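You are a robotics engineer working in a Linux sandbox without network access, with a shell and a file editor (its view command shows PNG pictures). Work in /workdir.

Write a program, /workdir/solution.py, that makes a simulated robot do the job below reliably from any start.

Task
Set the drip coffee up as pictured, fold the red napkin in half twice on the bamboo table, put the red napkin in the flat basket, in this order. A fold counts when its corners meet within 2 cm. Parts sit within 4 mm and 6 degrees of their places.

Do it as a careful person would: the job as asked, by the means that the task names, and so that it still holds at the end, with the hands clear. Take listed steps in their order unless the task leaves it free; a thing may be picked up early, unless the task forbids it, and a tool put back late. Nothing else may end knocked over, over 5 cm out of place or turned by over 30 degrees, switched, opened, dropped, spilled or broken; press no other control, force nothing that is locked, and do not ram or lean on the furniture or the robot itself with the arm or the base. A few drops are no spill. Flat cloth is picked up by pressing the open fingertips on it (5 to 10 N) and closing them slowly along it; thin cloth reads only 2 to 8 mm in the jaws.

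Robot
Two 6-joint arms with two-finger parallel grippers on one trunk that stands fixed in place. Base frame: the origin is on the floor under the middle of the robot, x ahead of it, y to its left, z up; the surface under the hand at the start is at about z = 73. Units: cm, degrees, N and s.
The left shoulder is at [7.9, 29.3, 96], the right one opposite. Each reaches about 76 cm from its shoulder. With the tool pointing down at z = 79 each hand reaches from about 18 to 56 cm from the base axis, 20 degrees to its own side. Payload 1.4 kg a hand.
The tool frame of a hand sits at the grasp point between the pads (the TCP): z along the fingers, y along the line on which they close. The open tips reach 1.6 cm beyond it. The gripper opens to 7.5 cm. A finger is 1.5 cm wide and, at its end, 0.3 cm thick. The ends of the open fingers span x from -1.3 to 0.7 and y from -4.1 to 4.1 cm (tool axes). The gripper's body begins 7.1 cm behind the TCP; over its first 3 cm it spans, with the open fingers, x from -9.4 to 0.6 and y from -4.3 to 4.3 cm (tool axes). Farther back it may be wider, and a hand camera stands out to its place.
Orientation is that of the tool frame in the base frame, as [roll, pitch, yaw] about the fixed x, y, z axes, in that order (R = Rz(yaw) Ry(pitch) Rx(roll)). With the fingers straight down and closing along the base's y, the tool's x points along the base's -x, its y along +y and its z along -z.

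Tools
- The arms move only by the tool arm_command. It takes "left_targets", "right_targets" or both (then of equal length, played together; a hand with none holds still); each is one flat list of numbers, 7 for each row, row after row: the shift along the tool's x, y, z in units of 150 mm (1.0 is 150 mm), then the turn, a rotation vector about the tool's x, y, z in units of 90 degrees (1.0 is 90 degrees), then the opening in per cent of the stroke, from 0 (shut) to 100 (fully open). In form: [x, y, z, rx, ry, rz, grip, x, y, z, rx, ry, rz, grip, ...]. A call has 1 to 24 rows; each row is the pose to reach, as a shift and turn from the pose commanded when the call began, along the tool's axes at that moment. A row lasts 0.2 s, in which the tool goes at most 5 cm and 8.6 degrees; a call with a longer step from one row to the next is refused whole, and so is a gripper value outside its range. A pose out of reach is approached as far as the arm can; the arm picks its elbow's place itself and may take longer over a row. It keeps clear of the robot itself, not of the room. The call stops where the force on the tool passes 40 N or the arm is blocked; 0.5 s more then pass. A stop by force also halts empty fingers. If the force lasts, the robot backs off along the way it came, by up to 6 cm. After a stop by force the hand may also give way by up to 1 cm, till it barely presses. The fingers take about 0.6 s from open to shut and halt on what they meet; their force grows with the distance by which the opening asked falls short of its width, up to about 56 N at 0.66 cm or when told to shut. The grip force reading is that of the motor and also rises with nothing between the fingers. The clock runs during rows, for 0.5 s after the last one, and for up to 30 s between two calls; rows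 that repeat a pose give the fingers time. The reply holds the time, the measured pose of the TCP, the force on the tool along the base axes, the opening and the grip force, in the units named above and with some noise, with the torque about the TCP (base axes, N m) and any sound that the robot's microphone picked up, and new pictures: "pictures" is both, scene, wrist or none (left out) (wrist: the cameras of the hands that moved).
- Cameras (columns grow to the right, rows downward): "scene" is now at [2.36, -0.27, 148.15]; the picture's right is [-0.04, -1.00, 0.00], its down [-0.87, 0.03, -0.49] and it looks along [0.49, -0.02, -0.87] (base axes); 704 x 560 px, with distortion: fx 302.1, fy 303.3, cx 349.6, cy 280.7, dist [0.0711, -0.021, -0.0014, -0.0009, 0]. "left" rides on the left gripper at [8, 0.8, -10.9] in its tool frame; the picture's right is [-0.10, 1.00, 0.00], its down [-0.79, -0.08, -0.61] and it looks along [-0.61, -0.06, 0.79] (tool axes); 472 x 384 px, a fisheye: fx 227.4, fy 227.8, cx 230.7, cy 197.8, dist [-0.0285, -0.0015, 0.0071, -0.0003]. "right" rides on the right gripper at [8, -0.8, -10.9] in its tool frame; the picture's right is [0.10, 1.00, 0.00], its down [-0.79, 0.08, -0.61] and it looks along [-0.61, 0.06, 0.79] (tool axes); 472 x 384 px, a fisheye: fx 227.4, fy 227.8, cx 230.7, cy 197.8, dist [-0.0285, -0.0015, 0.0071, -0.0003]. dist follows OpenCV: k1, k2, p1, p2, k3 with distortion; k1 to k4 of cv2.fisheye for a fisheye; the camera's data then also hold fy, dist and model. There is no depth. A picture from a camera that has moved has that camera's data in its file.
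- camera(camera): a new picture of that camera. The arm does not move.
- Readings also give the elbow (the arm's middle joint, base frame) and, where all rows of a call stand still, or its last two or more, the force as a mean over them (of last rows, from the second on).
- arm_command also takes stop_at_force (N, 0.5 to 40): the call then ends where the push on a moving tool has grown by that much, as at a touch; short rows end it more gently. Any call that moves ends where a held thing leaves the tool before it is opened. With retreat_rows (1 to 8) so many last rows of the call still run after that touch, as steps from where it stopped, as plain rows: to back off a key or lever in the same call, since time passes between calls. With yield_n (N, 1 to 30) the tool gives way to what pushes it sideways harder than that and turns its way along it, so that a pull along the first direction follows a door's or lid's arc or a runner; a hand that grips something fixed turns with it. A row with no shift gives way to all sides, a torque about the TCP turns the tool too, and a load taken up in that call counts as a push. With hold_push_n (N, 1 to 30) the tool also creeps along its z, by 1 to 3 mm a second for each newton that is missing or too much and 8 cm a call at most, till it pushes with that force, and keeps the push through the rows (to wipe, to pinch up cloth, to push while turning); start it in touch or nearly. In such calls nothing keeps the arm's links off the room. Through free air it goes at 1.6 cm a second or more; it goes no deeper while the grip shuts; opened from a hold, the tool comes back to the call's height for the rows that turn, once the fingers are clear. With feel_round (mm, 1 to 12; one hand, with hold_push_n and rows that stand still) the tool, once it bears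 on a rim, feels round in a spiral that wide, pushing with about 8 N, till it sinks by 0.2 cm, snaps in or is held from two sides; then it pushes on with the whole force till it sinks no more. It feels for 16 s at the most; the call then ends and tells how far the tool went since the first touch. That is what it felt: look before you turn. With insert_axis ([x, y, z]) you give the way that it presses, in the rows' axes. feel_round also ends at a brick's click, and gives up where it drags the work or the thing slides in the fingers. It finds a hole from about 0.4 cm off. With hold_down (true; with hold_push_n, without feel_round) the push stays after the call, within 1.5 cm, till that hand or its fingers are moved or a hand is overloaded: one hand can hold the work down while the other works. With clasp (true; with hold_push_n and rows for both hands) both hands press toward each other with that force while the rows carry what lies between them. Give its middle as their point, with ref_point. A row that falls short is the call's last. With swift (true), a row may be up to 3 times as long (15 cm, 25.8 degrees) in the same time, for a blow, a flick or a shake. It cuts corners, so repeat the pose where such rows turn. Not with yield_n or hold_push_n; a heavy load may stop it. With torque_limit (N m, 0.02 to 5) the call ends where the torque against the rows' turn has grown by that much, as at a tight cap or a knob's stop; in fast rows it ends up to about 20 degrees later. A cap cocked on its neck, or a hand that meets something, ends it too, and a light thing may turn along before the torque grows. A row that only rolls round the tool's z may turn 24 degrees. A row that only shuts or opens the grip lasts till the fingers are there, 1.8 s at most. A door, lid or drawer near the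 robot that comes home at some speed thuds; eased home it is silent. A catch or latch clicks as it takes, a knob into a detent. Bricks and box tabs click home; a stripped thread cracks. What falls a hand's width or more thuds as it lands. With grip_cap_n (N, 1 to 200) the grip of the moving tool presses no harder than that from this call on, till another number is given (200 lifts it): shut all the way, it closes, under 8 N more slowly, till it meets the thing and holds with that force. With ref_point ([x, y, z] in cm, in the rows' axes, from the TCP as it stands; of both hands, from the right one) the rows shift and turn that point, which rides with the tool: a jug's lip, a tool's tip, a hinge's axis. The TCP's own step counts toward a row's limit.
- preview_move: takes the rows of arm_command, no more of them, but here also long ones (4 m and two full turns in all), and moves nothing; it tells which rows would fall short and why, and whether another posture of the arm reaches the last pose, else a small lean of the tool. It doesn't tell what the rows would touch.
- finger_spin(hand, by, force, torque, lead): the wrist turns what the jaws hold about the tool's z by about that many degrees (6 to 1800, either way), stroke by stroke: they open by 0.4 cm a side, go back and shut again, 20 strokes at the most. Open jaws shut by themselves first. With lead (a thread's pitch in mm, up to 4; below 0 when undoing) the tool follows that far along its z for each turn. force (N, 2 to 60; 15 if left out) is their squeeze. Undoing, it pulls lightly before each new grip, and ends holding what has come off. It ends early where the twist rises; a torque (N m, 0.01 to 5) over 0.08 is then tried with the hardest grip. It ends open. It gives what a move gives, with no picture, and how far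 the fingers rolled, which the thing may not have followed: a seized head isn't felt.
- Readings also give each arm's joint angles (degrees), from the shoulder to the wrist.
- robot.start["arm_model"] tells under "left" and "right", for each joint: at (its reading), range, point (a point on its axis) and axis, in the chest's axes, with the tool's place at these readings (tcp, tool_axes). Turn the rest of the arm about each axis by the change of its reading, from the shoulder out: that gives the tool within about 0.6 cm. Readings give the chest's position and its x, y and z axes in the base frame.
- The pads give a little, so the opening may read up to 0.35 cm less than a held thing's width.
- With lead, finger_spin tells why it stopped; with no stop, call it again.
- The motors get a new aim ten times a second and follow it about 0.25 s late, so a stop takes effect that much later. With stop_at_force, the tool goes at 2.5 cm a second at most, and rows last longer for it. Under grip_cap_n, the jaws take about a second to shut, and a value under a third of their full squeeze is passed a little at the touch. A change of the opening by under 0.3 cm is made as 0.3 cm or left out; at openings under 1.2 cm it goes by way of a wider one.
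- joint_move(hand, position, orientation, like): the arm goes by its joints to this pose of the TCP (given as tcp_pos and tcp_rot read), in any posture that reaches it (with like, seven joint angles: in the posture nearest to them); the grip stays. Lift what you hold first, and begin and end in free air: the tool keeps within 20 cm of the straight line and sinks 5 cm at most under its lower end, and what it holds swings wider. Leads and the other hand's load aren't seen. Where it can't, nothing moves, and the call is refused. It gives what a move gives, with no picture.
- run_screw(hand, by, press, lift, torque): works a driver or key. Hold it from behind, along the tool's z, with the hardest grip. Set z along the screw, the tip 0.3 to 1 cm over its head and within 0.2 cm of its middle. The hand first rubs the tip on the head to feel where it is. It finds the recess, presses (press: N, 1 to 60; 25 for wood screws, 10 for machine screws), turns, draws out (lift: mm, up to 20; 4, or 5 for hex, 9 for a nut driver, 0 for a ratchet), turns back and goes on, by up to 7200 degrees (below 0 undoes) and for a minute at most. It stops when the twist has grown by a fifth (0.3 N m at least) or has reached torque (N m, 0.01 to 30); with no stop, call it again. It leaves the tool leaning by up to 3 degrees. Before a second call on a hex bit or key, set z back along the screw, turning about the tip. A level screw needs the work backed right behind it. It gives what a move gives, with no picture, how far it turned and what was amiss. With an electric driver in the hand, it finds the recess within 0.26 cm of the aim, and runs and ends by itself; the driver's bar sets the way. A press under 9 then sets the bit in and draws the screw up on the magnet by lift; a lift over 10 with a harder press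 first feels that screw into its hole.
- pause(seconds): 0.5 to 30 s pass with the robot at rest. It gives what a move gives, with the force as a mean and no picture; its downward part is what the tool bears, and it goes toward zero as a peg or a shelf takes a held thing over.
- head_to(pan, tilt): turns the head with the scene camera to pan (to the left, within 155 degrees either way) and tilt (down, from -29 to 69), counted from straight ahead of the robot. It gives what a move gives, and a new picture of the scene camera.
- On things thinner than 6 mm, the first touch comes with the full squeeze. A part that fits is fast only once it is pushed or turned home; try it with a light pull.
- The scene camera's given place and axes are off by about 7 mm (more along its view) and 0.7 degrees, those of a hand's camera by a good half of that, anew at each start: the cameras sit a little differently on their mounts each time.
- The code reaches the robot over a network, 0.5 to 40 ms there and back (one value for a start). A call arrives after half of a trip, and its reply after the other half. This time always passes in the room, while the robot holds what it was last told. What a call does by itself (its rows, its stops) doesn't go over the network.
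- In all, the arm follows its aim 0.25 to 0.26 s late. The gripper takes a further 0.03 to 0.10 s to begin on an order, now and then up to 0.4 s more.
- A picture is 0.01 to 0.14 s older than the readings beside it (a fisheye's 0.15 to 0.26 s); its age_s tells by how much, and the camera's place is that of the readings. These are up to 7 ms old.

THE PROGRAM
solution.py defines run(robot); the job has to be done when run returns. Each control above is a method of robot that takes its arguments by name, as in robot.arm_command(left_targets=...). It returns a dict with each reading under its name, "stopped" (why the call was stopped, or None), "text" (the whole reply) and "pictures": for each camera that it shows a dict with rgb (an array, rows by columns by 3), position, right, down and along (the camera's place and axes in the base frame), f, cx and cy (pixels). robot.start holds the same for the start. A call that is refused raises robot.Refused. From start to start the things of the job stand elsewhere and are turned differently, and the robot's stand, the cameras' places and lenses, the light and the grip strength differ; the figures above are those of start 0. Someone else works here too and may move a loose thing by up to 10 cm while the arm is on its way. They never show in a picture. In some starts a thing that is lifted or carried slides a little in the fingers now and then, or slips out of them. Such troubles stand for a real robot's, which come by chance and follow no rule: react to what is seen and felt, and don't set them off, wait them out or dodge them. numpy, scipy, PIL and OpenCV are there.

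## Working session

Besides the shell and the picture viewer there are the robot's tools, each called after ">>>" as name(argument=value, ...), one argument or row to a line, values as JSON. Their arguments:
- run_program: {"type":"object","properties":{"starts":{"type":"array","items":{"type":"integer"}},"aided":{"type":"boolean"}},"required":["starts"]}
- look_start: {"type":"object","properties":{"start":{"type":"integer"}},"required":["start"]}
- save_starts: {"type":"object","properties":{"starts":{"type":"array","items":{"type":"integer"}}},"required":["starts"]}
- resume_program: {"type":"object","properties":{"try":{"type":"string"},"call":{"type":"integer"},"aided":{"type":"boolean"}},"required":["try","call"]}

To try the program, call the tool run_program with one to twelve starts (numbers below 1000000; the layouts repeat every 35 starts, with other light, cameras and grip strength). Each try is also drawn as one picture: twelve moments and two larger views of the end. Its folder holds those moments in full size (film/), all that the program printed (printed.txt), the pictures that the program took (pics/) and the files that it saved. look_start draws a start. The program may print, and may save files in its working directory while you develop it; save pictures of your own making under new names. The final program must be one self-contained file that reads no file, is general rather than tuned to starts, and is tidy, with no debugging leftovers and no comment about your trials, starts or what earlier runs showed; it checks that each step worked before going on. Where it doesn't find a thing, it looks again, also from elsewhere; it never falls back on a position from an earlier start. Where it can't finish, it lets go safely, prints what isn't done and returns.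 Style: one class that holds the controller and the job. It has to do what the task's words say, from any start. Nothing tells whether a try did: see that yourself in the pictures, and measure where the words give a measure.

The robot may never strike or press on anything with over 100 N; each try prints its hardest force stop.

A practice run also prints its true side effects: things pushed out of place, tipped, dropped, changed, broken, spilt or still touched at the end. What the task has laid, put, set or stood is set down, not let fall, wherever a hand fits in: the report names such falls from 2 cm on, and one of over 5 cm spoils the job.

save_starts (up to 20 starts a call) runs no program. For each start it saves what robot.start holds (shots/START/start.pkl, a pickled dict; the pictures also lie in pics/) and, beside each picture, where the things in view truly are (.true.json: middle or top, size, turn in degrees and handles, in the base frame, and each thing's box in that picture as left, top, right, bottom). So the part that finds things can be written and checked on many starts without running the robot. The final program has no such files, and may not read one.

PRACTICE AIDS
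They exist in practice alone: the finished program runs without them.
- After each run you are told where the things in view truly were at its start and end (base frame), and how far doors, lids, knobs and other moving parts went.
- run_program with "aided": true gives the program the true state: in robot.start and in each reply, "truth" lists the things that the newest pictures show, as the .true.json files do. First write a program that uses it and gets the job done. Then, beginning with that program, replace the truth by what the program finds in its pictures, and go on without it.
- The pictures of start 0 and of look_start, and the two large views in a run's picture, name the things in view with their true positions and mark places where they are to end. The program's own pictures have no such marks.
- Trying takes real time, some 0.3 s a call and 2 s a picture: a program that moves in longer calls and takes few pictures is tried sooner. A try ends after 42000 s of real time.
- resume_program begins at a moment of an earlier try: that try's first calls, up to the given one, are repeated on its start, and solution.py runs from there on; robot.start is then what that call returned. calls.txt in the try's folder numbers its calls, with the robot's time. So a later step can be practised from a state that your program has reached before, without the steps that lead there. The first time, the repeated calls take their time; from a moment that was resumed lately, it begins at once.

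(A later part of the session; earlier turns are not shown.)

```bash
cd /workdir; cat src/50_class.py src/40_plan.py
```

```text
# ---------------------------------------------------------------- the controller and the job

# The filter's blocks of six numbers, each with its mean and standard deviation at the start. A joint's
# error is an offset, a sag under its load, a lag behind its last motion, and a play that any move renews.
ARM_ERRORS = {'offset': ([0] * 6, [1.5, 1.5, 1.5, 2, 2, 3]),
              'sag': ([0, 0.03, 0.1, 0.8, 0.8, 0], [0, 0.12, 0.25, 0.7, 0.7, 0.2]),
              'lag': ([0.12, 0.03, 0.03, 0, 0.05, 0.05], [0.06, 0.05, 0.06, 0.06, 0.07, 0.05]),
              'play': ([0] * 6, [0.07, 0.08, 0.1, 0.2, 0.25, 0.15]),
              'mount': ([0] * 6, [0.25, 0.25, 0.45, 0.4, 0.4, 0.4])}
BLOCKS = {'scene': ([0] * 6, [0.7, 0.7, 1.0, 0.7, 0.7, 0.7]), 'glance': ([0] * 6, [0.08] * 6),
          **{(hand, kind): prior for hand in SIDE for kind, prior in ARM_ERRORS.items()},
          **{name: ([0] * 6, [0] * 6) for name in (*RINGS, 'napkin')}}
SLOT = {key: slice(6 * i, 6 * i + 6) for i, key in enumerate(BLOCKS)}
# The share of a thing's edges that a picture has to show for it to count as seen.
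SEEN = {'server': 0.47, 'phin': 0.5, 'lid': 0.55, 'tea': 0.5, 'press': 0.5, 'pot': 0.45, 'tumbler': 0.4,
        'basket': 0.45, 'napkin': 0.55}
# The score that a search's find has to reach.
FOUND = {'server': 0.5, 'phin': 0.35, 'lid': 0.45, 'tea': 0.18, 'press': 0.38, 'pot': 0.25, 'tumbler': 0.24, 'basket': 0.38}


class Job:
    """A step that can't be done raises RuntimeError; the job then lets go, looks again and tries anew."""

    def __init__(self, robot):
        self.robot, self.reading = robot, robot.start
        self.x = np.concatenate([mean for mean, _ in BLOCKS.values()]).astype(float)
        self.spread = np.diag(np.concatenate([sigma for _, sigma in BLOCKS.values()]) ** 2)
        self.anchor, self.holder, self.fixtures, self.missed = {}, {}, {'table': shift(z=TABLE)}, set(FOUND)
        self.aim = {hand: self.read(hand) for hand in SIDE}
        self.gap = {hand: self.reading[hand + '_finger_gap'] for hand in SIDE}
        self.q = {hand: joints(hand, self.read(hand)) for hand in SIDE}
        self.loads = {hand: joint_loads(hand, self.q[hand]) for hand in SIDE}
        self.sense = {hand: np.zeros(6) for hand in SIDE}
        self.mount = {hand: invert(self.read(hand)) @ camera_pose(robot.start['pictures'][hand]) for hand in SIDE}
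        self.pictures, self.placed, self.adrift, self.tilts = {}, [], set(), {}
        self.cloth = self.corners = self.edge = self.origin = None
        self.yaw = 0.0

    # ------------------------------------------------------------ the belief

    def read(self, hand):
        roll, pitch, yaw = self.reading[hand + '_tcp_rot']
        return shift(*self.reading[hand + '_tcp_pos']) @ turn(2, yaw) @ turn(1, pitch) @ turn(0, roll)

    def joint_errors(self, hand, x, loads):
        offset, sag, lag, play = (x[SLOT[hand, kind]] for kind in ('offset', 'sag', 'lag', 'play'))
        return offset + sag * loads - lag * self.sense[hand] + play

    def tool(self, hand, x=None):
        """Where the hand truly is."""
        x = self.x if x is None else x
        return links(hand, self.q[hand] + self.joint_errors(hand, x, self.loads[hand]))[-1]

    def tools(self):
        return {hand: self.tool(hand) for hand in SIDE}

    def reading_for(self, hand, pose):
        """What the hand reads when it truly is at pose."""
        q = joints(hand, pose)
        return links(hand, q - self.joint_errors(hand, self.x, joint_loads(hand, q)))[-1]

    def eye(self, camera, x=None):
        x = self.x if x is None else x
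        if camera == 'scene':
            return self.pictures['scene']['pose'] @ twist(x[SLOT['scene']] + x[SLOT['glance']])
        return self.tool(camera, x) @ self.mount[camera] @ twist(x[SLOT[camera, 'mount']])

    def pose(self, name, x=None):
        x = self.x if x is None else x
        local = self.anchor[name] @ twist(x[SLOT[name]])
        return self.tool(self.holder[name], x) @ local if self.holder.get(name) else local

    def poses(self):
        return {**self.fixtures, **{name: self.pose(name) for name in self.anchor}}

    def columns(self, *owners):
        """The filter's entries that belong to these things, hands or cameras."""
        owners += ('glance',) * ('scene' in owners) + tuple(self.holder.get(owner) for owner in owners)
        return [i for key, slot in SLOT.items() if (key if isinstance(key, str) else key[0]) in owners
                for i in range(slot.start, slot.stop)]

    def learn(self, miss, *owners):
        """Updates the filter with the knowledge that miss(x) is a standard normal error."""
        prior = self.x
        for _ in range(3):
            value, slope = derive(miss, self.x, self.columns(*owners))
            gain = np.linalg.solve(slope @ self.spread @ slope.T + np.eye(len(value)), slope @ self.spread).T
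            before, self.x = self.x, prior - gain @ (value - slope @ (self.x - prior))
            if abs(self.x - before).max() < 0.3:
                break
        rest = np.eye(len(prior)) - gain @ slope
        self.spread = rest @ self.spread @ rest.T + gain @ gain.T

    def forget(self, key, kept, sigma):
        """Keeps only a share of what is known of a block, and adds new doubt."""
        slot, kept = SLOT[key], np.broadcast_to(kept, 6)
        self.x[slot] *= kept
        self.spread[slot] *= kept[:, None]
        self.spread[:, slot] *= kept
        self.spread[slot, slot] += np.diag(np.square(sigma))

    def put(self, name, pose, sigma):
        self.anchor[name], self.holder[name] = pose, None
        self.forget(name, 0, sigma)

    def loosen(self, name, slide, angle):
        """Allows for a thing's having moved: over its support, or between the pads."""
        if self.holder[name]:
            lever = invert(self.anchor[name]) @ shift(*PAD)
            slope = derive(lambda v: untwist(lever @ twist(v) @ invert(lever)), np.zeros(6), range(6))[1]
            slope *= [slide, 0.005, slide, angle / 10, angle, angle / 10]
            self.spread[SLOT[name], SLOT[name]] += slope @ slope.T
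        elif self.pose(name)[2, 3] > TABLE + 0.6:
            self.forget(name, 1, [slide / 2, slide / 2, slide / 2, angle, angle, 0])
        else:
            self.forget(name, 1, [slide, slide, 0, 0, 0, angle])

    def hand_over(self, name, holder):
        """Lets a thing ride with a hand from now on, or with none."""
        def local(x):
            return (invert(self.tool(holder, x)) if holder else np.eye(4)) @ self.pose(name, x)

        anchor, change = local(self.x), np.eye(len(self.x))
        change[SLOT[name]] = derive(lambda x: untwist(invert(anchor) @ local(x)), self.x, self.columns(name, holder))[1]
        self.spread = change @ self.spread @ change.T
        self.x[SLOT[name]] = 0
        self.anchor[name], self.holder[name] = anchor, holder

    def note(self, reply):
        self.reading = reply
        for hand in SIDE:
            q = joints(hand, self.read(hand))
            moved, self.q[hand] = q - self.q[hand], q
            if abs(moved).max() > 0.12:
                self.loads[hand] = joint_loads(hand, q)
                self.sense[hand] = np.clip(self.sense[hand] + moved / 0.2, -1, 1)
                kept = np.exp(-abs(moved) / 1.0 - 0.1)
                self.forget((hand, 'play'), kept, np.sqrt(1 - kept ** 2) * ARM_ERRORS['play'][1])
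                self.forget((hand, 'offset'), 1, np.full(6, 0.015 * np.sqrt(abs(moved).max())))
                for name in (name for name, holder in self.holder.items() if holder == hand):
                    self.loosen(name, 0.02 + 0.003 * abs(moved).max(), 0.2 + 0.03 * abs(moved).max())

    # ------------------------------------------------------------ looking

    def develop(self, camera, picture):
        picture = self.pictures[camera] = dict(picture, planes=colour_planes(picture['rgb']))
        if camera == 'scene':
            picture.update(pose=camera_pose(picture), clear=np.ones(picture['planes'].shape[:2], np.float32))
            self.forget('glance', 0, BLOCKS['glance'][1])
        else:
            tool = invert(self.eye(camera)) @ self.tool(camera)
            picture['clear'] = hand_mask(picture, tool, self.reading[camera + '_finger_gap'])
        picture['tint'] = table_tint(picture)
        return picture

    def register(self, picture, relative, edges_at, enough, *owners):
        """Fits edges whose pose in the camera's frame is relative(x), and learns from them if enough are found."""
        guess = relative(self.x)
        slope = derive(lambda x: untwist(invert(guess) @ relative(x)), self.x, self.columns(*owners))[1]
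        pose, share, evidence = fit_edges(picture, guess, slope @ self.spread @ slope.T, edges_at)
        if share >= enough:
            self.learn(lambda x: evidence[0] @ untwist(invert(pose) @ relative(x)) - evidence[1], *owners)
        return share >= enough

    def see_fingers(self, hand, picture):
        """Learns from the fingers' outline how the camera sits on the hand."""
        picture = dict(picture, planes=colour_planes(picture['rgb']), clear=np.ones(picture['rgb'].shape[:2], 'f4'))
        edges = finger_edges(self.reading[hand + '_finger_gap'])
        return self.register(picture, lambda x: invert(self.mount[hand] @ twist(x[SLOT[hand, 'mount']])),
                             lambda _: edges, 0.6, hand)

    def see(self, camera, name):
        """Looks for a thing in a camera's last picture: True if seen, False if it isn't there, None if unsure."""
        picture, eye, poses = self.pictures[camera], self.eye(camera), self.poses()

        def edges_at(pose):
            edges = unhidden_edges(name, {**poses, name: eye @ pose}, eye[:3, 3])
            if len(edges) == 0:
                return edges
            return edges[sample(picture['clear'], project(picture, carry(pose, edges[:, :3]))) > 0.9]

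        def relative(x):
            return invert(self.eye(camera, x)) @ self.pose(name, x)

        guess = relative(self.x)
        shown, whole = len(edges_at(guess)), len(thing_edges(name, invert(guess)[:3, 3]))
        if shown < max(10, 0.3 * whole):
            return None
        if self.register(picture, relative, edges_at, SEEN[name], camera, name):
            return True
        if name in self.placed or self.sunk(name) or shown < 0.6 * whole and not self.holder[name]:
            return None
        spread = self.spread.copy()
        self.loosen(name, 0.8, 6)
        if self.register(picture, relative, edges_at, SEEN[name] + 0.1, camera, name):
            return True
        self.spread = spread
        return False

    def observe(self, camera, picture):
        """Updates the belief from a picture."""
        self.develop(camera, picture)
        for name in SEEN:
            seen = self.see(camera, name) if name in self.anchor else None
            if seen is not None:
                self.missed = self.missed - {name} if seen else self.missed | {name}

    def search(self, camera, strictness=1.0):
        """Searches the table in a camera's last picture for the missed things; tells whether all are found."""
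        for name in FOUND:
            if name not in self.missed or self.holder.get(name):
                continue
            others = {other: self.pose(other) for other in self.anchor.keys() - self.missed - set(self.placed)}
            for score, pose in find_on_table(self.pictures[camera], self.eye(camera), name):
                middle = np.append(carry(pose, [0, 0, 0.6]), 1.0)
                if score > FOUND[name] * strictness and middle[0] > (self.edge or 0) - 3 and all(
                        distance(middle, *other) > 0 for other in others.items() if other[0] in FOUND):
                    self.put(name, pose, [1, 1, 0.02, 0.1, 0.1, 3])
                    if self.see(camera, name) or strictness == 1:
                        self.missed.discard(name)
                        break
            for part in self.placed if name == 'server' else []:
                self.put(part, seat(part, self.poses()), [0.5, 0.5, 0.1, 1.5, 1.5, 0])
        return not self.missed & {name for name in FOUND if not self.holder.get(name)}

    def survey(self):
        """Parks the hands and finds what is not where it was thought to be: with the scene camera, then with a hand's."""
        for pan, tilt, aside in ((-6, 58, 0), (-14, 62, 5), (4, 54, 8)):
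            for hand in sorted(SIDE, key=lambda hand: self.read(hand)[0, 3]):
                self.park(hand, aside)
            self.note(self.robot.head_to(pan=pan, tilt=tilt))
            self.observe('scene', self.reading['pictures']['scene'])
            if self.search('scene'):
                return
        for x, y in [] if self.load('right') else itertools.product((28, 42), (-35, -18, 0)):
            self.travel('right', tool_pose([x, y, 96], heading(outward('right', [x, y]))), look=True)
            if self.search('right', 0.7):
                return
        raise RuntimeError('not found: ' + ', '.join(sorted(self.missed)))

    # ------------------------------------------------------------ moving

    def play(self, rows, look=False, **options):
        """Sends rows of (commanded pose, opening in cm) for one or both hands; tells whether all of them ran."""
        count = len(next(iter(rows.values())))
        for first in range(0, count, 24):
            targets = {}
            for hand, line in rows.items():
                back = invert(self.aim[hand])
                targets[hand + '_targets'] = [
                    float(value) for pose, gap in line[first:first + 24]
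                    for value in (*untwist(back @ pose) / np.repeat([15, 90], 3), np.clip(100 * gap / STROKE, 0, 100))]
            last = first + 24 >= count
            self.note(self.robot.arm_command(pictures='wrist' if look and last else 'none', **targets, **options))
            cut = self.reading['stopped'] or 'out of reach' in self.reading['text']
            for hand, line in rows.items():
                self.aim[hand], self.gap[hand] = line[first:first + 24][-1]
                if cut or 'hold_push_n' in options:
                    self.aim[hand] = self.read(hand)
                    self.adrift.add(hand)
            for name, holder in self.holder.items():
                if holder and self.gap[holder] == 0 and not self.holds(holder, GRIPS[name][0]):
                    self.hand_over(name, None)
                    self.put(name, shift(*self.pose(name)[:2, 3], TABLE), [2, 2, 0.02, 0.1, 0.1, 3])
                    self.missed.add(name)
                    raise RuntimeError(f'the {name} slipped out of the fingers')
            if cut:
                return False
        for hand in rows if look else []:
            self.observe(hand, self.reading['pictures'][hand])
        return True

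    def settle(self, hand):
        """Makes the commanded pose known again after a call that left it unknown. For free air only."""
        if hand in self.adrift:
            self.aim[hand] = self.read(hand)
< truncated lines 279-291 >
...              continue
            cruise = max(steps_between(a, b, speed, 2.7 * speed) for a, b in ends.values())
            pace = np.minimum(1, (np.minimum(np.arange(cruise + 2), np.arange(cruise + 2)[::-1]) + 1) / 3)
            pace = pace if cruise > 1 else np.ones(1)
            for hand, (a, b) in ends.items():
                rows[hand] += [blend(a, b, share) for share in np.cumsum(pace) / pace.sum()]
        for hand, line in rows.items():
            line += [ways[hand][-1]] * max(rest, 2 * look, len(line) == 0)
        return self.play({hand: [(pose, self.gap[hand] if gap is None else gap) for pose in line]
                          for hand, line in rows.items()}, look, **options)

    def go(self, hand, *poses, **options):
        """Moves a hand through true poses."""
        return self.glide({hand: [self.reading_for(hand, pose) for pose in poses]}, **options)

    def nudge(self, hand, pose, wiggle=0.0, **options):
        """Corrects a hand by what it lacks of a true pose nearby, so that friction is made up for.

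        The command never lies more than a light push under the hand. A wiggle circles round it on the way.
        """
        wanted = self.reading_for(hand, pose)
        lead = untwist(invert(wanted) @ self.aim[hand] @ invert(self.tool(hand)) @ pose)
        lead *= np.repeat([min(1, 1.0 / (norm(lead[:3]) + 1e-9)), min(1, 1.0 / (norm(lead[3:]) + 1e-9))], 3)
        aim = wanted @ twist(lead)
        aim[2, 3] = max(aim[2, 3], self.read(hand)[2, 3] - 1.1)
        if wiggle:
            phases = np.linspace(0, np.pi, 22)
            way = [shift(*wiggle * np.sin(a) ** 0.5 * turn(2, np.degrees(6 * a))[:2, 0]) @ aim for a in phases[:-1]]
            return self.play({hand: [(pose, self.gap[hand]) for pose in way + [aim] * 3]}, **options)
        return self.glide({hand: [aim]}, **{'speed': 0.7, **options})

    def load(self, hand):
        for name, holder in self.holder.items():
            if holder == hand:
                return name, invert(self.tool(hand)) @ self.pose(name)
        return None

    def travel(self, hand, goal, spared=(), **options):
        """Takes a hand to a true pose, over whatever stands between."""
        gap = max(self.reading[hand + '_finger_gap'], options.get('gap') or 0)
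        way, _ = plan_route(hand, self.tools(), goal, gap, self.poses(), spared, self.load(hand))
        if hand in self.adrift or options.get('gap', STROKE) < gap - 0.1:
            self.go(hand, way.pop(0))
            self.settle(hand)
        if not self.go(hand, *way, **options):
            raise RuntimeError('the arm did not get to where it was sent')

    def park(self, hand, aside=0):
        """Takes a hand out of the scene camera's way; what it holds stays upright."""
        goal = tool_pose([22 - aside / 2, -(41 + aside) * SIDE[hand], 100], -20 * SIDE[hand])
        if self.load(hand):
            lean = np.degrees(np.arccos(-self.tool(hand)[2, 2]))
            goal = tool_pose([28, -(50 + aside) * SIDE[hand], 93], -40 * SIDE[hand], lean)
        if norm((self.tool(hand) - goal)[:3, 3]) > 3.5:
            self.travel(hand, goal)

    def fingers(self, hand, gap, rows=3, **options):
        line = [(self.aim[hand], value) for value in np.linspace(self.reading[hand + '_finger_gap'], gap, rows + 1)[1:]]
        return self.play({hand: line + line[-1:] * 2}, **options)


# ---------------------------------------------------------------- room to move

# The coffee in the card's order: each part's support, its height on it, and how deep it dips in.
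STACKING = {'tumbler': ('server', BOARD, 0.7), 'phin': ('tumbler', 7.25, 0.55), 'press': ('phin', 1.95, 4.15),
            'lid': ('phin', 5.4, 0.7), 'pot': ('server', BOARD, 0.7), 'tea': ('server', BOARD, 0.7)}
# How each part is held: its width in the jaws and the height of the fingertips on it.
GRIPS = {'tumbler': (5.5, 5.2), 'phin': (5.4, 3.5), 'press': (1.2, 2.7), 'lid': (1.45, 1.8),
         'pot': (4.1, 2.3), 'tea': (4.6, 2.3)}
PAD = np.array([-0.35, 0, 0.9])
TIPS = np.array([0.2, 0, TIP])
GRIP_FORCE = 35
LEANS = range(10, 57, 4)
# Flat things as rounded boxes: corner radius, bottom, top and half the straight lengths.
SLABS = {'server': [(2.07, 0, RING_TOP, 6.4, 4.7)], 'basket': [(1.5, 0, 2.4, 8.5, 8.5)],
         'napkin': [(0.1, 0, 0.1, 15, 15)], 'card': [(0.1, 0, 31, 5, 28)], 'table': [(0.1, -30, 0, 200, 200)]}
CARD = shift(8.3) @ turn(1, 28) @ shift(5)  # it leans back, close behind the server
HAND_BALLS = np.array([[x, y, -8.2, 1.3] for x in (-0.6, -4.4, -6.4, -8.4) for y in (-3.9, -2, 0, 2, 3.9)]
                      + [[-4.4, 0, z, 3.3] for z in (-12, -17, -22)]
                      + [[8.7, 0.8, -12.2, 2.3], [8.7, -0.8, -12.2, 2.3], [5, 0, -13, 1.3], [2, 0, -13, 1.3]])
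FINGER_BALLS = np.array([[0.7 - r - share * (2 - 2 * r + 0.86 * (TIP - z)), r, z, r] for share in (0, 0.5, 1)
                         for z, r in ((1.4, 0.2), (0, 0.3), (-1.5, 0.45), (-3, 0.75), (-4.5, 1.1), (-6, 1.3))])


def opening(width):
    return min(width + 2.2, STROKE)


def seat(name, poses):
    support, height, _ = STACKING[name]
    return poses[support] @ shift(*SEATS.get(name, (0, 0))[:2], height)


def supports(name):
    return {STACKING[name][0]} | supports(STACKING[name][0]) if name in STACKING else set()


def grip_pose(name, foot, yaw, lean):
    """The tool's pose for holding a part that stands upright at foot."""
    pose = tool_pose([0, 0, 0], yaw, lean)
    axis, lowest = carry(pose, PAD), carry(pose, [0.5, 0, TIP])
    return shift(*(foot - [axis[0], axis[1], lowest[2] - GRIPS[name][1]])) @ pose


def tips_pose(spot, yaw, lean, roll=0.0):
    """The tool's pose with its fingertips at a spot; a roll tilts it sideways."""
    return shift(*spot) @ turn(2, yaw) @ turn(0, roll) @ turn(1, 180 - lean) @ shift(*-TIPS)


def distance(balls, name, pose):
    """The least distance of balls (x, y, z, radius in the last axis) from a thing."""
    points = carry(invert(pose), balls[..., :3])
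    least = np.inf
    for radius, bottom, top, *straight in BODIES.get(name) or SLABS[name]:
        out = norm(np.maximum(abs(points[..., :2]) - (straight or 0), 0), axis=-1) - radius
        up = np.maximum(points[..., 2] - top, bottom - points[..., 2])
        gap = np.hypot(np.maximum(out, 0), np.maximum(up, 0)) + np.minimum(np.maximum(out, up), 0)
        least = min(least, (gap - balls[..., 3]).min())
    return least


def clearance(tools, gap, poses, spared=(), load=None):
    """The least distance of the hand from the things, over the given tool poses.

    load is a held part's name and pose in the tool. It and the fingers' ends may touch the spared things.
    """
    fingers = np.vstack([(FINGER_BALLS + [0, gap / 2, 0, 0]) * [1, side, 1, 1] for side in (1, -1)])
    ends, body = fingers[fingers[:, 2] > -2], np.vstack([fingers[fingers[:, 2] <= -2], HAND_BALLS])
    if load:
        rim = [[r * np.cos(a), r * np.sin(a), z] for r, bottom, top in BODIES[load[0]] for z in (bottom, top)
               for a in np.arange(10) * np.pi / 5]
        ends = np.vstack([ends, np.column_stack([carry(load[1], rim), np.zeros(len(rim))])])
    balls = np.vstack([body, ends])
    balls = np.array([np.column_stack([carry(tool, balls[:, :3]), balls[:, 3]]) for tool in tools])
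    return min(distance(balls[:, :len(body)] if name in spared else balls, name, pose)
               for name, pose in poses.items() if not (load and name == load[0]))


def outward(hand, point):
    """The level direction from a shoulder to a point."""
    way = np.array([point[0] - 6, point[1] + 30 * SIDE[hand], 0])
    return way / norm(way)


def best_yaw(hand, name, foot, lean, poses, spared, rise):
    """The merit and the yaw of the best way to come down on a part's place by rise."""
    options = [(-np.inf, 0.0)]
    for swing in range(-90, 91, 10):
        yaw = heading(outward(hand, foot)) + swing
        tools = [shift(z=z) @ grip_pose(name, foot, yaw, lean) for z in (0, rise / 2, rise)]
        slack = min(leeway(hand, tools[0]), leeway(hand, tools[2]))
        if slack > 2:
            room = clearance(tools, opening(GRIPS[name][0]), poses, spared)
            merit = min(room, 1.2) * 2 + min(room, 3) * 0.3 + min(slack, 10) / 8 - abs(swing) / 150
            options.append((merit - 10 * (room < 0.4), yaw))
    return max(options)


def plan_part(name, poses, foot, leans=LEANS):
    """The best merit, hand, lean, and yaws for taking a part and setting it at foot; the merit is over 0 if it can be done."""
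    others = {other: pose for other, pose in poses.items() if other != name}
    plans = []
    for hand, lean in itertools.product(SIDE, leans):
        down, yaw_down = best_yaw(hand, name, foot, lean, others, supports(name), STACKING[name][2] + 1)
        if down > -5:
            up, yaw_up = best_yaw(hand, name, poses[name][:3, 3], lean, others, supports(name), 4)
            plans.append((min(up, down) + 0.2 * max(up, down) - abs(lean) / 50, hand, lean, yaw_up, yaw_down))
    return max(plans, default=(-np.inf, None, 0, 0, 0))


def seating_merit(poses):
    """The merit of the hardest place to come down on, when the parts are set up in their order."""
    poses, merits = dict(poses), []
    for name in STACKING:
        del poses[name]
        merits.append(max(best_yaw(hand, name, seat(name, poses)[:3, 3], lean, poses, supports(name), 2)[0]
                          for hand, lean in itertools.product(SIDE, LEANS)))
        poses[name] = seat(name, poses)
    return min(merits)


def free_spots(poses, cloth, edge):
    """Spots on the table within easy reach that keep off the things and the cloth, the roomiest first."""
    spots = np.array(list(itertools.product(np.arange(max(edge + 5, 30), 53, 2), range(-40, 10, 2), [TABLE])))
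    rooms = [min(norm(cloth - spot, axis=1).min(), distance(np.append(spot, 5), 'server', poses['server']),
                 *(distance(np.append(spot, 0), name, pose) for name, pose in poses.items() if name in RINGS)) for spot in spots]
    return [spots[i] for i in np.argsort(rooms)[::-1] if rooms[i] > 4.5]


def plan_aside(name, poses, cloth, edge):
    """A free spot for a part, and the hand, lean and yaws for bringing it there."""
    others = {other: pose for other, pose in poses.items() if other != name}
    for foot in free_spots(others, cloth, edge)[:5]:
        merit, *plan = plan_part(name, poses, foot, range(-22, 57, 8))
        if merit > 0:
            return foot, *plan
    raise RuntimeError(f'there is no room to handle the {name}')


def ring_grip(way, poses):
    """The merit, hand, width and pose in the server's frame of the best grip round a ring for sliding it along way."""
    grips = [(-np.inf,)]
    for (x, y, radius), hand, lean, swing in itertools.product(SEATS.values(), SIDE, range(16, 53, 6), range(-80, 81, 10)):
        foot, width = carry(way[0], [x, y, BOARD + 0.1]), 2 * (radius + RING_WALL)
        grip = invert(way[0]) @ tips_pose(foot, heading(outward(hand, foot)) + swing, lean)
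        slack = min(leeway(hand, pose @ grip) for pose in way[::2])
        if slack > 3:
            room = clearance([pose @ grip for pose in way], opening(width), poses, ['server'])
            grips.append((min(room, 1.2) - 0.7 - 10 * (room < 0.7) + min(slack, 10) / 20 - lean / 200, hand, width, grip))
    return max(grips, key=lambda grip: grip[0])


def plan_slide(poses, cloth, wanted):
    """A short way for the empty server to where its seating merit is over wanted, and a grip for it; or None."""
    outline = np.array([[x, y, 1] for x in np.linspace(-6.4, 6.4, 7) for y in np.linspace(-4.7, 4.7, 4)])
    others, ways = {name: pose for name, pose in poses.items() if name not in ('server', 'table')}, []
    for x, y, angle in itertools.product(range(-8, 1), range(-6, 7, 3), range(-78, 79, 13)):
        way = [shift(x * share, y * share) @ poses['server'] @ turn(2, angle * share) for share in np.linspace(0, 1, 5)]
        balls = np.array([np.column_stack([carry(pose, outline), np.full(len(outline), 2.07)]) for pose in way])
        if all(distance(balls[1:], name, pose) > min(1.0, distance(balls[0], name, pose)) for name, pose in others.items()) \
                and distance(np.column_stack([cloth, np.ones(len(cloth))]), 'server', way[-1]) > 0:
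            big, pot, tea = (norm(carry(way[-1], [*ring[:2], 0])[:2] - [6, -30]) for ring in SEATS.values())
            effort = 0.4 * np.hypot(x, y) + abs(angle) / 15 + 3 * (np.hypot(x, y) > 4.5 or abs(angle) > 30)
            ways.append((max(2 * max(pot + 1, tea - 1) - big, 64) + effort, len(ways), way))
    for _, _, way in sorted(ways)[:6]:
        if seating_merit({**poses, 'server': way[-1]}) > wanted:
            merit, *grip = ring_grip(way, poses)
            if merit > 0:
                return way, *grip
    return None


def steps_between(start, end, stride, angle):
    change = untwist(invert(start) @ end)
    return int(np.ceil(max(norm(change[:3]) / stride, norm(change[3:]) / angle, 1e-6)))


def plan_route(hand, hands, goal, gap, poses, spared=(), load=None):
    """Waypoints that rise, cross and come down, as low as the things allow; and their clearance."""
    def raised(pose, height, back):
        low, out = pose[2, 3], outward(hand, pose[:3, 3])
        pose = shift(*-back * out) @ shift(z=max(height - low, 0)) @ pose
        for _ in range(20):
            q = joints(hand, pose)
            step = (float(body_room(hand, q) < 2.5) - (q[2] < 30)) * out - [0, 0, q[3] > 85 and pose[2, 3] > low + 1]
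            if not step.any():
                break
            pose = shift(*step) @ pose
        return pose

    def apart(tools):
        return min(room_between({**hands, hand: tool}) for tool in tools)

    start = hands[hand]
    wanted = min(2.5, clearance([start, goal], gap, poses, spared, load) - 0.1)
    lowest, routes = max(start[2, 3], goal[2, 3]), []
    for height, (back, aside) in itertools.product(np.arange(lowest, max(lowest + 5, 103), 2), ((0, 0), (5, 0), (10, 0), (0, 10))):
        way = [start, raised(start, height, 0), raised(shift(y=-aside * SIDE[hand]) @ goal, height, back), goal]
        if back or aside:
            way.insert(3, raised(goal, min(height, goal[2, 3] + 4), 0))
        tools = [blend(a, b, share) for a, b in zip(way, way[1:])
                 for share in np.linspace(0, 1, steps_between(a, b, 1.5, 6) + 1)[1:]]
        over = [tool for tool in tools if min(norm((tool - end)[:2, 3]) for end in (start, goal)) > 1.5]
        room = min(clearance(tools, gap, poses, spared, load) - wanted,
                   clearance(over, gap, poses, (), load) - min(wanted, 1.5) if over else 0)
        room += min(0, min(leeway(hand, tool) for tool in tools) - 0.5)
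        room += min(0, apart(tools[::2]) - min(2.5, apart([start, goal]) - 0.2))
        routes.append((room, way[1:]))
        if room >= 0:
            break
    room, way = max(routes, key=lambda route: route[0])
    return way, room + wanted
```

```bash
cd /workdir; cat tmp/x4.py; cat tmp/mock.py; grep -v "NAP\|obs" runs/044_start933/out.txt | cut -c1-260 | head -30
```

```text
# carry tests on the free table
def trial(s,kind,hand='left'):
    h=heading(s.corners[2:].sum(0)-s.corners[:2].sum(0));gap=V['gap3'];c=V['deep3']/2**.5;e=gap/2/2**.5
    if kind=='o': F,deep,skew,facing,out=flat_frame(s.corners[3],h-90),(c+e,-c+e),45,1,h+45
    if kind=='c': F,deep,skew,facing,out=flat_frame(s.corners[1],h+90),(c+e,-c+e),45,-1,h-135
    if kind=='s': F,deep,skew,facing,out,gap=flat_frame(s.corners[0],h),(V['deep5'],-V['inset6']),0,-1,h+180,V['deep5']+1.7
    s.P('@ TEST',kind);s.pinch({hand:F},{hand:5},{hand:facing},gap,{hand:deep},4,10,skew)
    p=carry(s.tool(hand),TIPS)*[1,1,0]+[0,0,TABLE];d=turn(2,out)[:3,0];yaw=heading(-s.tool(hand)[:2,0])
    s.lead({hand:(p+2*d+[0,0,3.5],yaw)},{hand:(p+6*d+[0,0,6],yaw)},speed=1.5,look=True)
    s.lead({hand:(p+11*d+[0,0,1.8],yaw)},level=[hand],speed=1.5,look=True)
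    s.open_toward([hand],np.zeros(3),4.0);s.rise([hand],7);s.find_napkin(h)
def push(s,way):
    s.P('@ TEST slide');m=s.corners.mean(0)+3*np.array(way)/norm(way);m[2]=TABLE
    s.travel('left',tips_pose(m+[0,0,10],0,8),gap=0);s.slide({'left':(m,0)},np.array(way,float))
def stow(s):
    for k in V['tests']:
        if k=='L': push(s,[5,8,0])
        elif k=='F': push(s,[8,0,0])
        else: trial(s,k)
Job.stow=stow;Job.trial=trial
V.setdefault('deep5',3.5);V.setdefault('inset6',6)
# kinematic dry run of the napkin steps on layouts: worst joint leeway, hand-hand room, clearance
import sys,traceback
from plan2 import *
import core,re
src=open('/workdir/tmp/x2.py').read();V=eval(re.search(r'^V=(.*)$',src,re.M)[1]);core.V=V
def rpy(T):
    R=T[:3,:3];return [np.degrees(np.arctan2(R[2,1],R[2,2])),np.degrees(-np.arcsin(R[2,0])),np.degrees(np.arctan2(R[1,0],R[0,0]))]
class Fake:
    Refused=KeyError
    def __init__(s,P):
        s.P=P;s.T={h:tool_pose([22,-41*SIDE[h],100],-20*SIDE[h]) for h in SIDE};s.g={h:7.5 for h in SIDE};s.t=0;s.w={};s.start=s.rep();s.n=0
    def rep(s):
        r={'stopped':None,'text':'','clock':s.t,'pictures':{h:dict(position=[0,0,0],right=[1,0,0],down=[0,1,0],along=[0,0,1]) for h in (*SIDE,'scene')}}
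        for h in SIDE: r.update({h+'_tcp_pos':s.T[h][:3,3],h+'_tcp_rot':rpy(s.T[h]),h+'_finger_gap':max(s.g[h],.2),h+'_joint angles':[0]*7,h+'_force':[0,0,0],h+'_moment':[0,0,0]})
        return r
    def arm_command(s,left_targets=None,right_targets=None,**o):
        R={h:np.reshape(t,(-1,7)) for h,t in (('left',left_targets),('right',right_targets)) if t};T0=dict(s.T);s.n+=1
        w='>'.join(f.name for f in traceback.extract_stack() if f.name in Job.__dict__ and f.name not in('play','glide','go'))
        for i in range(len(next(iter(R.values())))):
            s.t+=.2
            for h,r in R.items():
                T=T0[h]@twist(r[i,:6]*np.repeat([15,90],3));d=untwist(invert(s.T[h])@T)
                if 'hold_push_n' not in o: assert norm(d[:3])<5 and norm(d[3:])<8.6,(w,d)
                if 'hold_push_n' in o: T=T@shift(z=max(carry(T,TIPS)[2]-73.1,0)/-T[2,2])
                s.T[h]=T;s.g[h]=r[i,6]*.075
                if V.get('vv') and h=='right' and 'second_fold>re' in w: print(w,carry(T,TIPS),np.array(rpy(T)),'%.1f %.1f'%(clearance([T],s.g[h],s.P,('table','basket')),room_between(s.T)),min(s.P,key=lambda n:clearance([T],s.g[h],{n:s.P[n]})))
                m=s.w.setdefault(w.split('>')[0],{})
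                for k,v in ((h[0]+'lee',leeway(h,T)),(h[0]+'clr',clearance([T],s.g[h],s.P,('table','basket'))),('room',room_between(s.T))):
                    if v<m.get(k,(99,))[0]: m[k]=(v,w.split('>',1)[-1])
        return s.rep()
    def joint_move(s,**k): return s.rep()
    def head_to(s,**k): return s.rep()
class M(Job):
    def P(s,*a): pass
    def observe(s,*a): return set(FOUND)
    def spot_corner(s,h,f,*a): return np.zeros(3)
    spot_edges=spot_corner
    def lever(s,*a): return 0
    def find_napkin(s):
        s.survey();s.k=getattr(s,'k',-1)+1
        if s.k in(1,2):
            F=s.last[0];B=carry(F,[7,15,0])[0]-max(V['far'],s.edge+18)
            C=carry(F,[[0,15,0],[0,-15,0],[15,-15,0],[15,15,0]] if s.k==1 else [[0,15-B,0],[0,-B,0],[15,-B,0],[15,15-B,0]])
            s.corners=cloth_corners(C,s.yaw)[0]
        s.cloth=s.corners
        return np.array([15,15])
    def swivel(s,a,b):
        Job.swivel(s,a,b);s.corners=carry(b@invert(a),s.corners);s.yaw=heading(b[:2,0]);s.note_+=' sw%s'%b[:2,3]
    def share_in_basket(s): s.find_napkin();s.q_=getattr(s,'q_',-1)+1;return s.q_
    def draw_back(s): Job.draw_back(s);s.last=strip_site(s.poses(),s.edge,s.corners[:,1].max()),0
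    def fit_open_napkin(s): s.put('napkin',flat_frame(s.corners.mean(0),0),[0]*6)
    def say(s,t,hands): s.note_=getattr(s,'note_','')+' '+t+str([s.tilts[h].round() for h in hands]).replace(' ','').replace('.','')
    def pressed(s,f,*a): s.say('p',f);s.at=carry(s.tool(list(f)[0]),TIPS)
    def touch(s,aims,*a): Job.touch(s,aims,*a);s.say('t',aims)
    def open_toward(s,hands,*a):
        s.say('',hands);Job.open_toward(s,hands,*a)
        if s.k>=2: s.corners=s.corners+(carry(s.tool(list(hands)[0]),TIPS)-s.at)*[1,1,0]
def dry(k,steps=None,v=False):
    P,C,edge=world(k);f=Fake(P);j=M(f);j.x[:]=0;j.missed=set();j.corners=C;j.edge=edge
    for n in FOUND: j.put(n,P[n],[0]*6)
    j.fixtures['card']=P['card'];out=''
    for st in steps or ('first_fold','second_fold','stow')[:2+V['stow']]:
        try: j.find_napkin();getattr(j,st)()
        except Exception: traceback.print_exc();break
        st=st;out+=' | '+st[:5]+' '+' '.join('%s %.1f %s'%(k,*x) for k,x in f.w.get(st,{}).items() if x[0]<(2 if 'lee' in k else .3))
        if v and st[0]=='f': out+=' at %s th%.0f'%(j.last[0][:2,3],heading(j.last[0][:2,1]))
    print(k,'t%.0f n%d'%(f.t,f.n),out,j.note_.replace('array','').replace('(','').replace(')',''),flush=True)
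if __name__=='__main__':
    for a in sys.argv[1:]:
        if '=' in a: exec('V[%r]=%s'%tuple(a.split('=',1)))
        elif a.endswith('.py'): exec(open(a).read())
        else: dry(int(a),v=True)
{'mode': 1, 'land': -1.3, 'fore2': -1, 'pat2': -1}
#1 t5 w11 begin>find_napkin>survey>park>travel l 20 [21.94 40.82 99.85] lag [-0.1  -0.13 -0.16] F [-0.3, -0.2, 0.5] gap 7.49 0.0 
#2 t7 w18 begin>find_napkin>survey>park>travel r 10 [ 21.98 -40.93  99.93] lag [-0.06  0.04 -0.08] F [-0.1, -0.2, 0.5] gap 7.49 0.0 
#5 t13 w44 first_fold>pinch>travel l 1 [21.95 40.81 99.87] lag [ 0.01 -0.01  0.01] F [0.9, -0.1, 0.4] gap 7.49 0.1 
#6 t16 w55 first_fold>pinch>travel l 21 [33.52 16.88 96.95] lag [0. 0. 0.] F [-0.6, 1.8, -0.2] gap 5.02 0.0 row 12 (row 12: joint 6 at its end (1 is at the shoulder); short by 0.3 cm and 1.0 degrees
>> the arm did not get to where it was sent
Traceback (most recent call last):
  File "solution.py", line 1938, in att
    try: step();return True
         ~~~~^^
  File "solution.py", line 1720, in fold
    (self.first_fold if width > 21 else self.second_fold)()
    ~~~~~~~~~~~~~~~~~~~~~~~~~~~~~~~~~~~~~~~~~~~~~~~~~~~~~^^
  File "solution.py", line 1626, in first_fold
    held = self.pinch(frames, dict.fromkeys(SIDE, 4), facings, spots, 1, np.clip(lean - 5, 10, V['up1']), across)
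  File "solution.py", line 1511, in pinch
    self.travel(hand, over(hand, 9), gap=gaps[hand], look=True)
    ~~~~~~~~~~~^^^^^^^^^^^^^^^^^^^^^^^^^^^^^^^^^^^^^^^^^^^^^^^^
  File "solution.py", line 1190, in travel
    raise RuntimeError('the arm did not get to where it was sent')
RuntimeError: the arm did not get to where it was sent

During handling of the above exception, another exception occurred:

Traceback (most recent call last):
  File "solution.py", line 1901, in run
    try: j.run()
         ~~~~~^^
  File "solution.py", line 1840, in run
    while steps and self.attempt(*steps[0][1:]):
```

```bash
cd /workdir; cat src/10_geom.py; sed -n 275,295p src/50_class.py; cd tmp; cat lay.py | head -30
```

```text
"""Sets up the drip coffee, folds the red napkin twice and lays it in the flat basket.

The arms' readings are off by degrees, so one Kalman filter holds the errors of the arms and the
cameras together with the poses of the things. Each picture updates it by fitting the things' edges.
Units are cm and degrees; a pose is a 4 x 4 matrix.
"""
import contextlib
import itertools

import cv2
import numpy as np
from numpy.linalg import norm
from scipy.optimize import least_squares

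TABLE = 73.0
SIDE = {'left': -1, 'right': 1}
JOINT_LOW = np.array([-148, -88, 14, -88, 2, -118])
JOINT_HIGH = np.array([173, 118, 175, 88, 178, 118])
STROKE = 7.5
TIP = 1.6


# ---------------------------------------------------------------- poses and the arm's kinematics

def turn(axis, angle):
    c, s = np.cos(np.radians(angle)), np.sin(np.radians(angle))
    i, j = (axis + 1) % 3, (axis + 2) % 3
    pose = np.eye(4)
    pose[i, i], pose[i, j], pose[j, i], pose[j, j] = c, -s, s, c
    return pose


def shift(x=0.0, y=0.0, z=0.0):
    pose = np.eye(4)
    pose[:3, 3] = x, y, z
    return pose


def invert(pose):
    back = np.eye(4)
    back[:3, :3] = pose[:3, :3].T
    back[:3, 3] = -pose[:3, 3] @ pose[:3, :3]
    return back


def carry(pose, points):
    return np.asarray(points) @ pose[:3, :3].T + pose[:3, 3]


def twist(vector):
    """The pose for a shift and a rotation vector."""
    pose = shift(*vector[:3])
    pose[:3, :3] = cv2.Rodrigues(np.radians(np.asarray(vector[3:], float)))[0]
    return pose


def untwist(pose):
    axis = np.array([pose[2, 1] - pose[1, 2], pose[0, 2] - pose[2, 0], pose[1, 0] - pose[0, 1]]) / 2
    sine = max(norm(axis), 1e-12)
    angle = np.degrees(np.arctan2(sine, (np.trace(pose) - 2) / 2))
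    return np.concatenate([pose[:3, 3], axis * angle / sine])


def blend(start, end, share):
    return start @ twist(untwist(invert(start) @ end) * share)


def heading(vector):
    return np.degrees(np.arctan2(vector[1], vector[0]))


def tool_pose(point, yaw, lean=0.0):
    """Fingers down, then leaning so that they point toward the heading yaw."""
    return shift(*point) @ turn(2, yaw) @ turn(1, 180 - lean)


FLANGE_TO_TOOL = shift(16.63, 0, -4.4) @ turn(1, 90)


def links(hand, q):
    """The poses of the arm's six joints and of the tool."""
    s = SIDE[hand]
    steps = [shift(6, -30 * s, 96) @ turn(2, s * q[0]), shift(2) @ turn(1, q[1]),
             shift(z=26.4) @ turn(1, q[2] - 90), shift(24.5, 0, 6) @ turn(1, q[3]),
             shift(7.4) @ turn(2, s * (90 - q[4])), turn(0, s * q[5]), FLANGE_TO_TOOL]
    return list(itertools.accumulate(steps, np.matmul))


def joints(hand, pose):
    """The joint angles for a tool pose; out of reach, the elbow is straight."""
    s = SIDE[hand]
    wrist = shift(-6, 30 * s, -96) @ pose @ invert(FLANGE_TO_TOOL)
    swing = heading(wrist[:2, 3])
    wrist = turn(2, -swing) @ wrist
    yaw, pitch = np.degrees(np.arcsin(np.clip(wrist[1, 0], -1, 1))), heading([wrist[0, 0], -wrist[2, 0]])
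    roll = heading((turn(2, -yaw) @ turn(1, -pitch) @ wrist)[1:3, 1])
    out, _, up = wrist[:3, 3] - [2, 0, 0] - 7.4 * turn(1, pitch)[:3, 0]
    upper, fore = 26.4, np.hypot(24.5, 6)
    bend = np.arccos(np.clip((out ** 2 + up ** 2 - upper ** 2 - fore ** 2) / (2 * upper * fore), -1, 1))
    shoulder = heading([up, out]) - heading([upper + fore * np.cos(bend), fore * np.sin(bend)])
    elbow = np.degrees(bend) + heading([24.5, 6])
    return np.array([s * swing, shoulder, elbow, pitch - shoulder - elbow + 90, 90 - s * yaw, s * roll])


# The robot keeps balls of these radii round its wrist, gripper, fingers and camera clear of itself.
GUARD = np.array([6.5, 8.5, 8.8, 7, 4.4])
# An arm's shape as balls: the link that each rides on, its place there and its radius.
ARM_BALLS = np.array([[1, 0, 0, 22, 6.5], [2, 2, 0, 5, 7.5], [2, 11, 0, 6, 5.5], [2, 19, 0, 6, 5.3], [3, 1, 0, 0.5, 5.2],
                      [4, 0, 0, 6, 4.3], [4, 0, 0, 0, 4], [6, -4.4, 0, -15, 3.8], [6, -2, 0, -1.5, 2.2],
                      *([6, x, y, -7.5, 2.8] for x in (-2, -7) for y in (-3.5, 0, 3.5)),
                      [6, 9, 0, -12.4, 2.4], [6, 4, 0, -13, 1.5]])


def room_between(poses):
    """How far the two arms keep apart."""
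    on, places, radii = ARM_BALLS[:, 0].astype(int), ARM_BALLS[:, 1:4], ARM_BALLS[:, 4]
    chains = (np.array(links(hand, joints(hand, poses[hand])))[on, :3] for hand in SIDE)
    left, right = (np.einsum('nij,nj->ni', chain[..., :3], places) + chain[..., 3] for chain in chains)
    return (norm(left[:, None] - right, axis=2) - radii[:, None] - radii).min()


def body_room(hand, q):
    """How far the wrist and the hand keep from the robot's own cross beam and shoulder post."""
    chain = links(hand, q)
    points = np.vstack([chain[3][:3, 3], chain[4][:3, 3], carry(chain[6], [[-4.4, 0, -9], [-2, 0, -3], [7, 0, -11]])])
    beam = norm(np.maximum(abs(points - [0, 0, 83.2]) - [15, 42.5, 0.45], 0), axis=1)
    post = np.hypot(norm(points[:, :2] - [6, -30 * SIDE[hand]], axis=1) - 4, np.maximum(abs(points[:, 2] - 92) - 7, 0))
    return (np.minimum(beam, post) - GUARD).min()


def leeway(hand, pose):
    """Degrees to the nearest joint limit; the last of the elbow's stretch and the robot's body count as limits."""
    q = joints(hand, pose)
    return min((q - JOINT_LOW).min(), (JOINT_HIGH - q).min(), (q[2] - 26) / 2, 2 * body_room(hand, q) - 2)


def joint_loads(hand, q):
    """The torques (N m) of the arm's own weight."""
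    chain = links(hand, q)
    spots = [link[:3, 3] for link in chain]
    masses = [(1, 1.5, (spots[1] + spots[2]) / 2), (2, 1.0, (spots[2] + spots[3]) / 2),
              (3, 0.5, (spots[3] + spots[4]) / 2), (5, 0.9, carry(chain[6], [-3, 0, -9]))]
    s = SIDE[hand]
    loads = []
    for i, (axis, sign) in enumerate([(2, s), (1, 1), (1, 1), (1, 1), (2, -s), (0, s)]):
        lever = sum(kg * (middle - spots[i]) for link, kg, middle in masses if link >= i)
        loads.append(sign * chain[i][:3, axis] @ np.cross(lever, [0, 0, -0.0981]))
    return np.array(loads)


def derive(function, x, used, step=0.01):
    """A function's value and its Jacobian, which is worked out in the used columns only."""
    value = function(x)
    slope = np.zeros((len(value), len(x)))
    for i in used:
        moved = x.copy()
        moved[i] += step
        slope[:, i] = (function(moved) - value) / step
    return value, slope
    def settle(self, hand):
        """Makes the commanded pose known again after a call that left it unknown. For free air only."""
        if hand in self.adrift:
            self.aim[hand] = self.read(hand)
            with contextlib.suppress(self.robot.Refused):
                self.note(self.robot.joint_move(hand=hand, position=self.reading[hand + '_tcp_pos'],
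                                                orientation=self.reading[hand + '_tcp_rot'],
                                                like=self.reading[hand + '_joint angles']))
                self.adrift.discard(hand)

    def glide(self, ways, gap=None, speed=3.0, look=False, rest=0, **options):
        """Moves hands together through commanded poses, easing into and out of each."""
        rows = {hand: [] for hand in ways}
        for leg in range(len(next(iter(ways.values())))):
            ends = {hand: ([self.aim[hand]] + way)[leg:leg + 2] for hand, way in ways.items()}
            if all(abs(a - b).max() < 1e-3 for a, b in ends.values()):
                continue
            cruise = max(steps_between(a, b, speed, 2.7 * speed) for a, b in ends.values())
            pace = np.minimum(1, (np.minimum(np.arange(cruise + 2), np.arange(cruise + 2)[::-1]) + 1) / 3)
            pace = pace if cruise > 1 else np.ones(1)
            for hand, (a, b) in ends.items():
import json,glob,numpy as np
def T(s):
    d={}
    for f in glob.glob('/workdir/shots/%d/pics/*scene.true.json'%s):
        j=json.load(open(f));j=j if isinstance(j,list) else j['things']
        for t in j: d[t['name']]=t
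    return d
if __name__=='__main__':
  for s in range(35):
    d=T(s);C=np.array(d['red napkin']['own_corners']);sv=d.get('coffee server');b=d.get('flat basket');t=d.get('bamboo table',{'top':[36.5]})
    P=[d[n]['centre'] for n in ('small tumbler','phin cup','milk pot','small tea cup','phin lid','phin press') if n in d]
    print(s,'edge %.0f'%(t['top'][0]-36.5),'nap %.0f,%.0f y%.0f'%(*C.mean(0)[:2],np.degrees(np.arctan2(*(C[3]+C[2]-C[0]-C[1])[1::-1]))),'srv',sv and '%.0f,%.0f y%.0f'%(*sv['centre'][:2],sv['yaw']),'bsk',b and '%.0f,%.0f y%.0f'%(*b['centre'][:2],b['yaw']),'part ymax %.0f'%max(p[1] for p in P))
```

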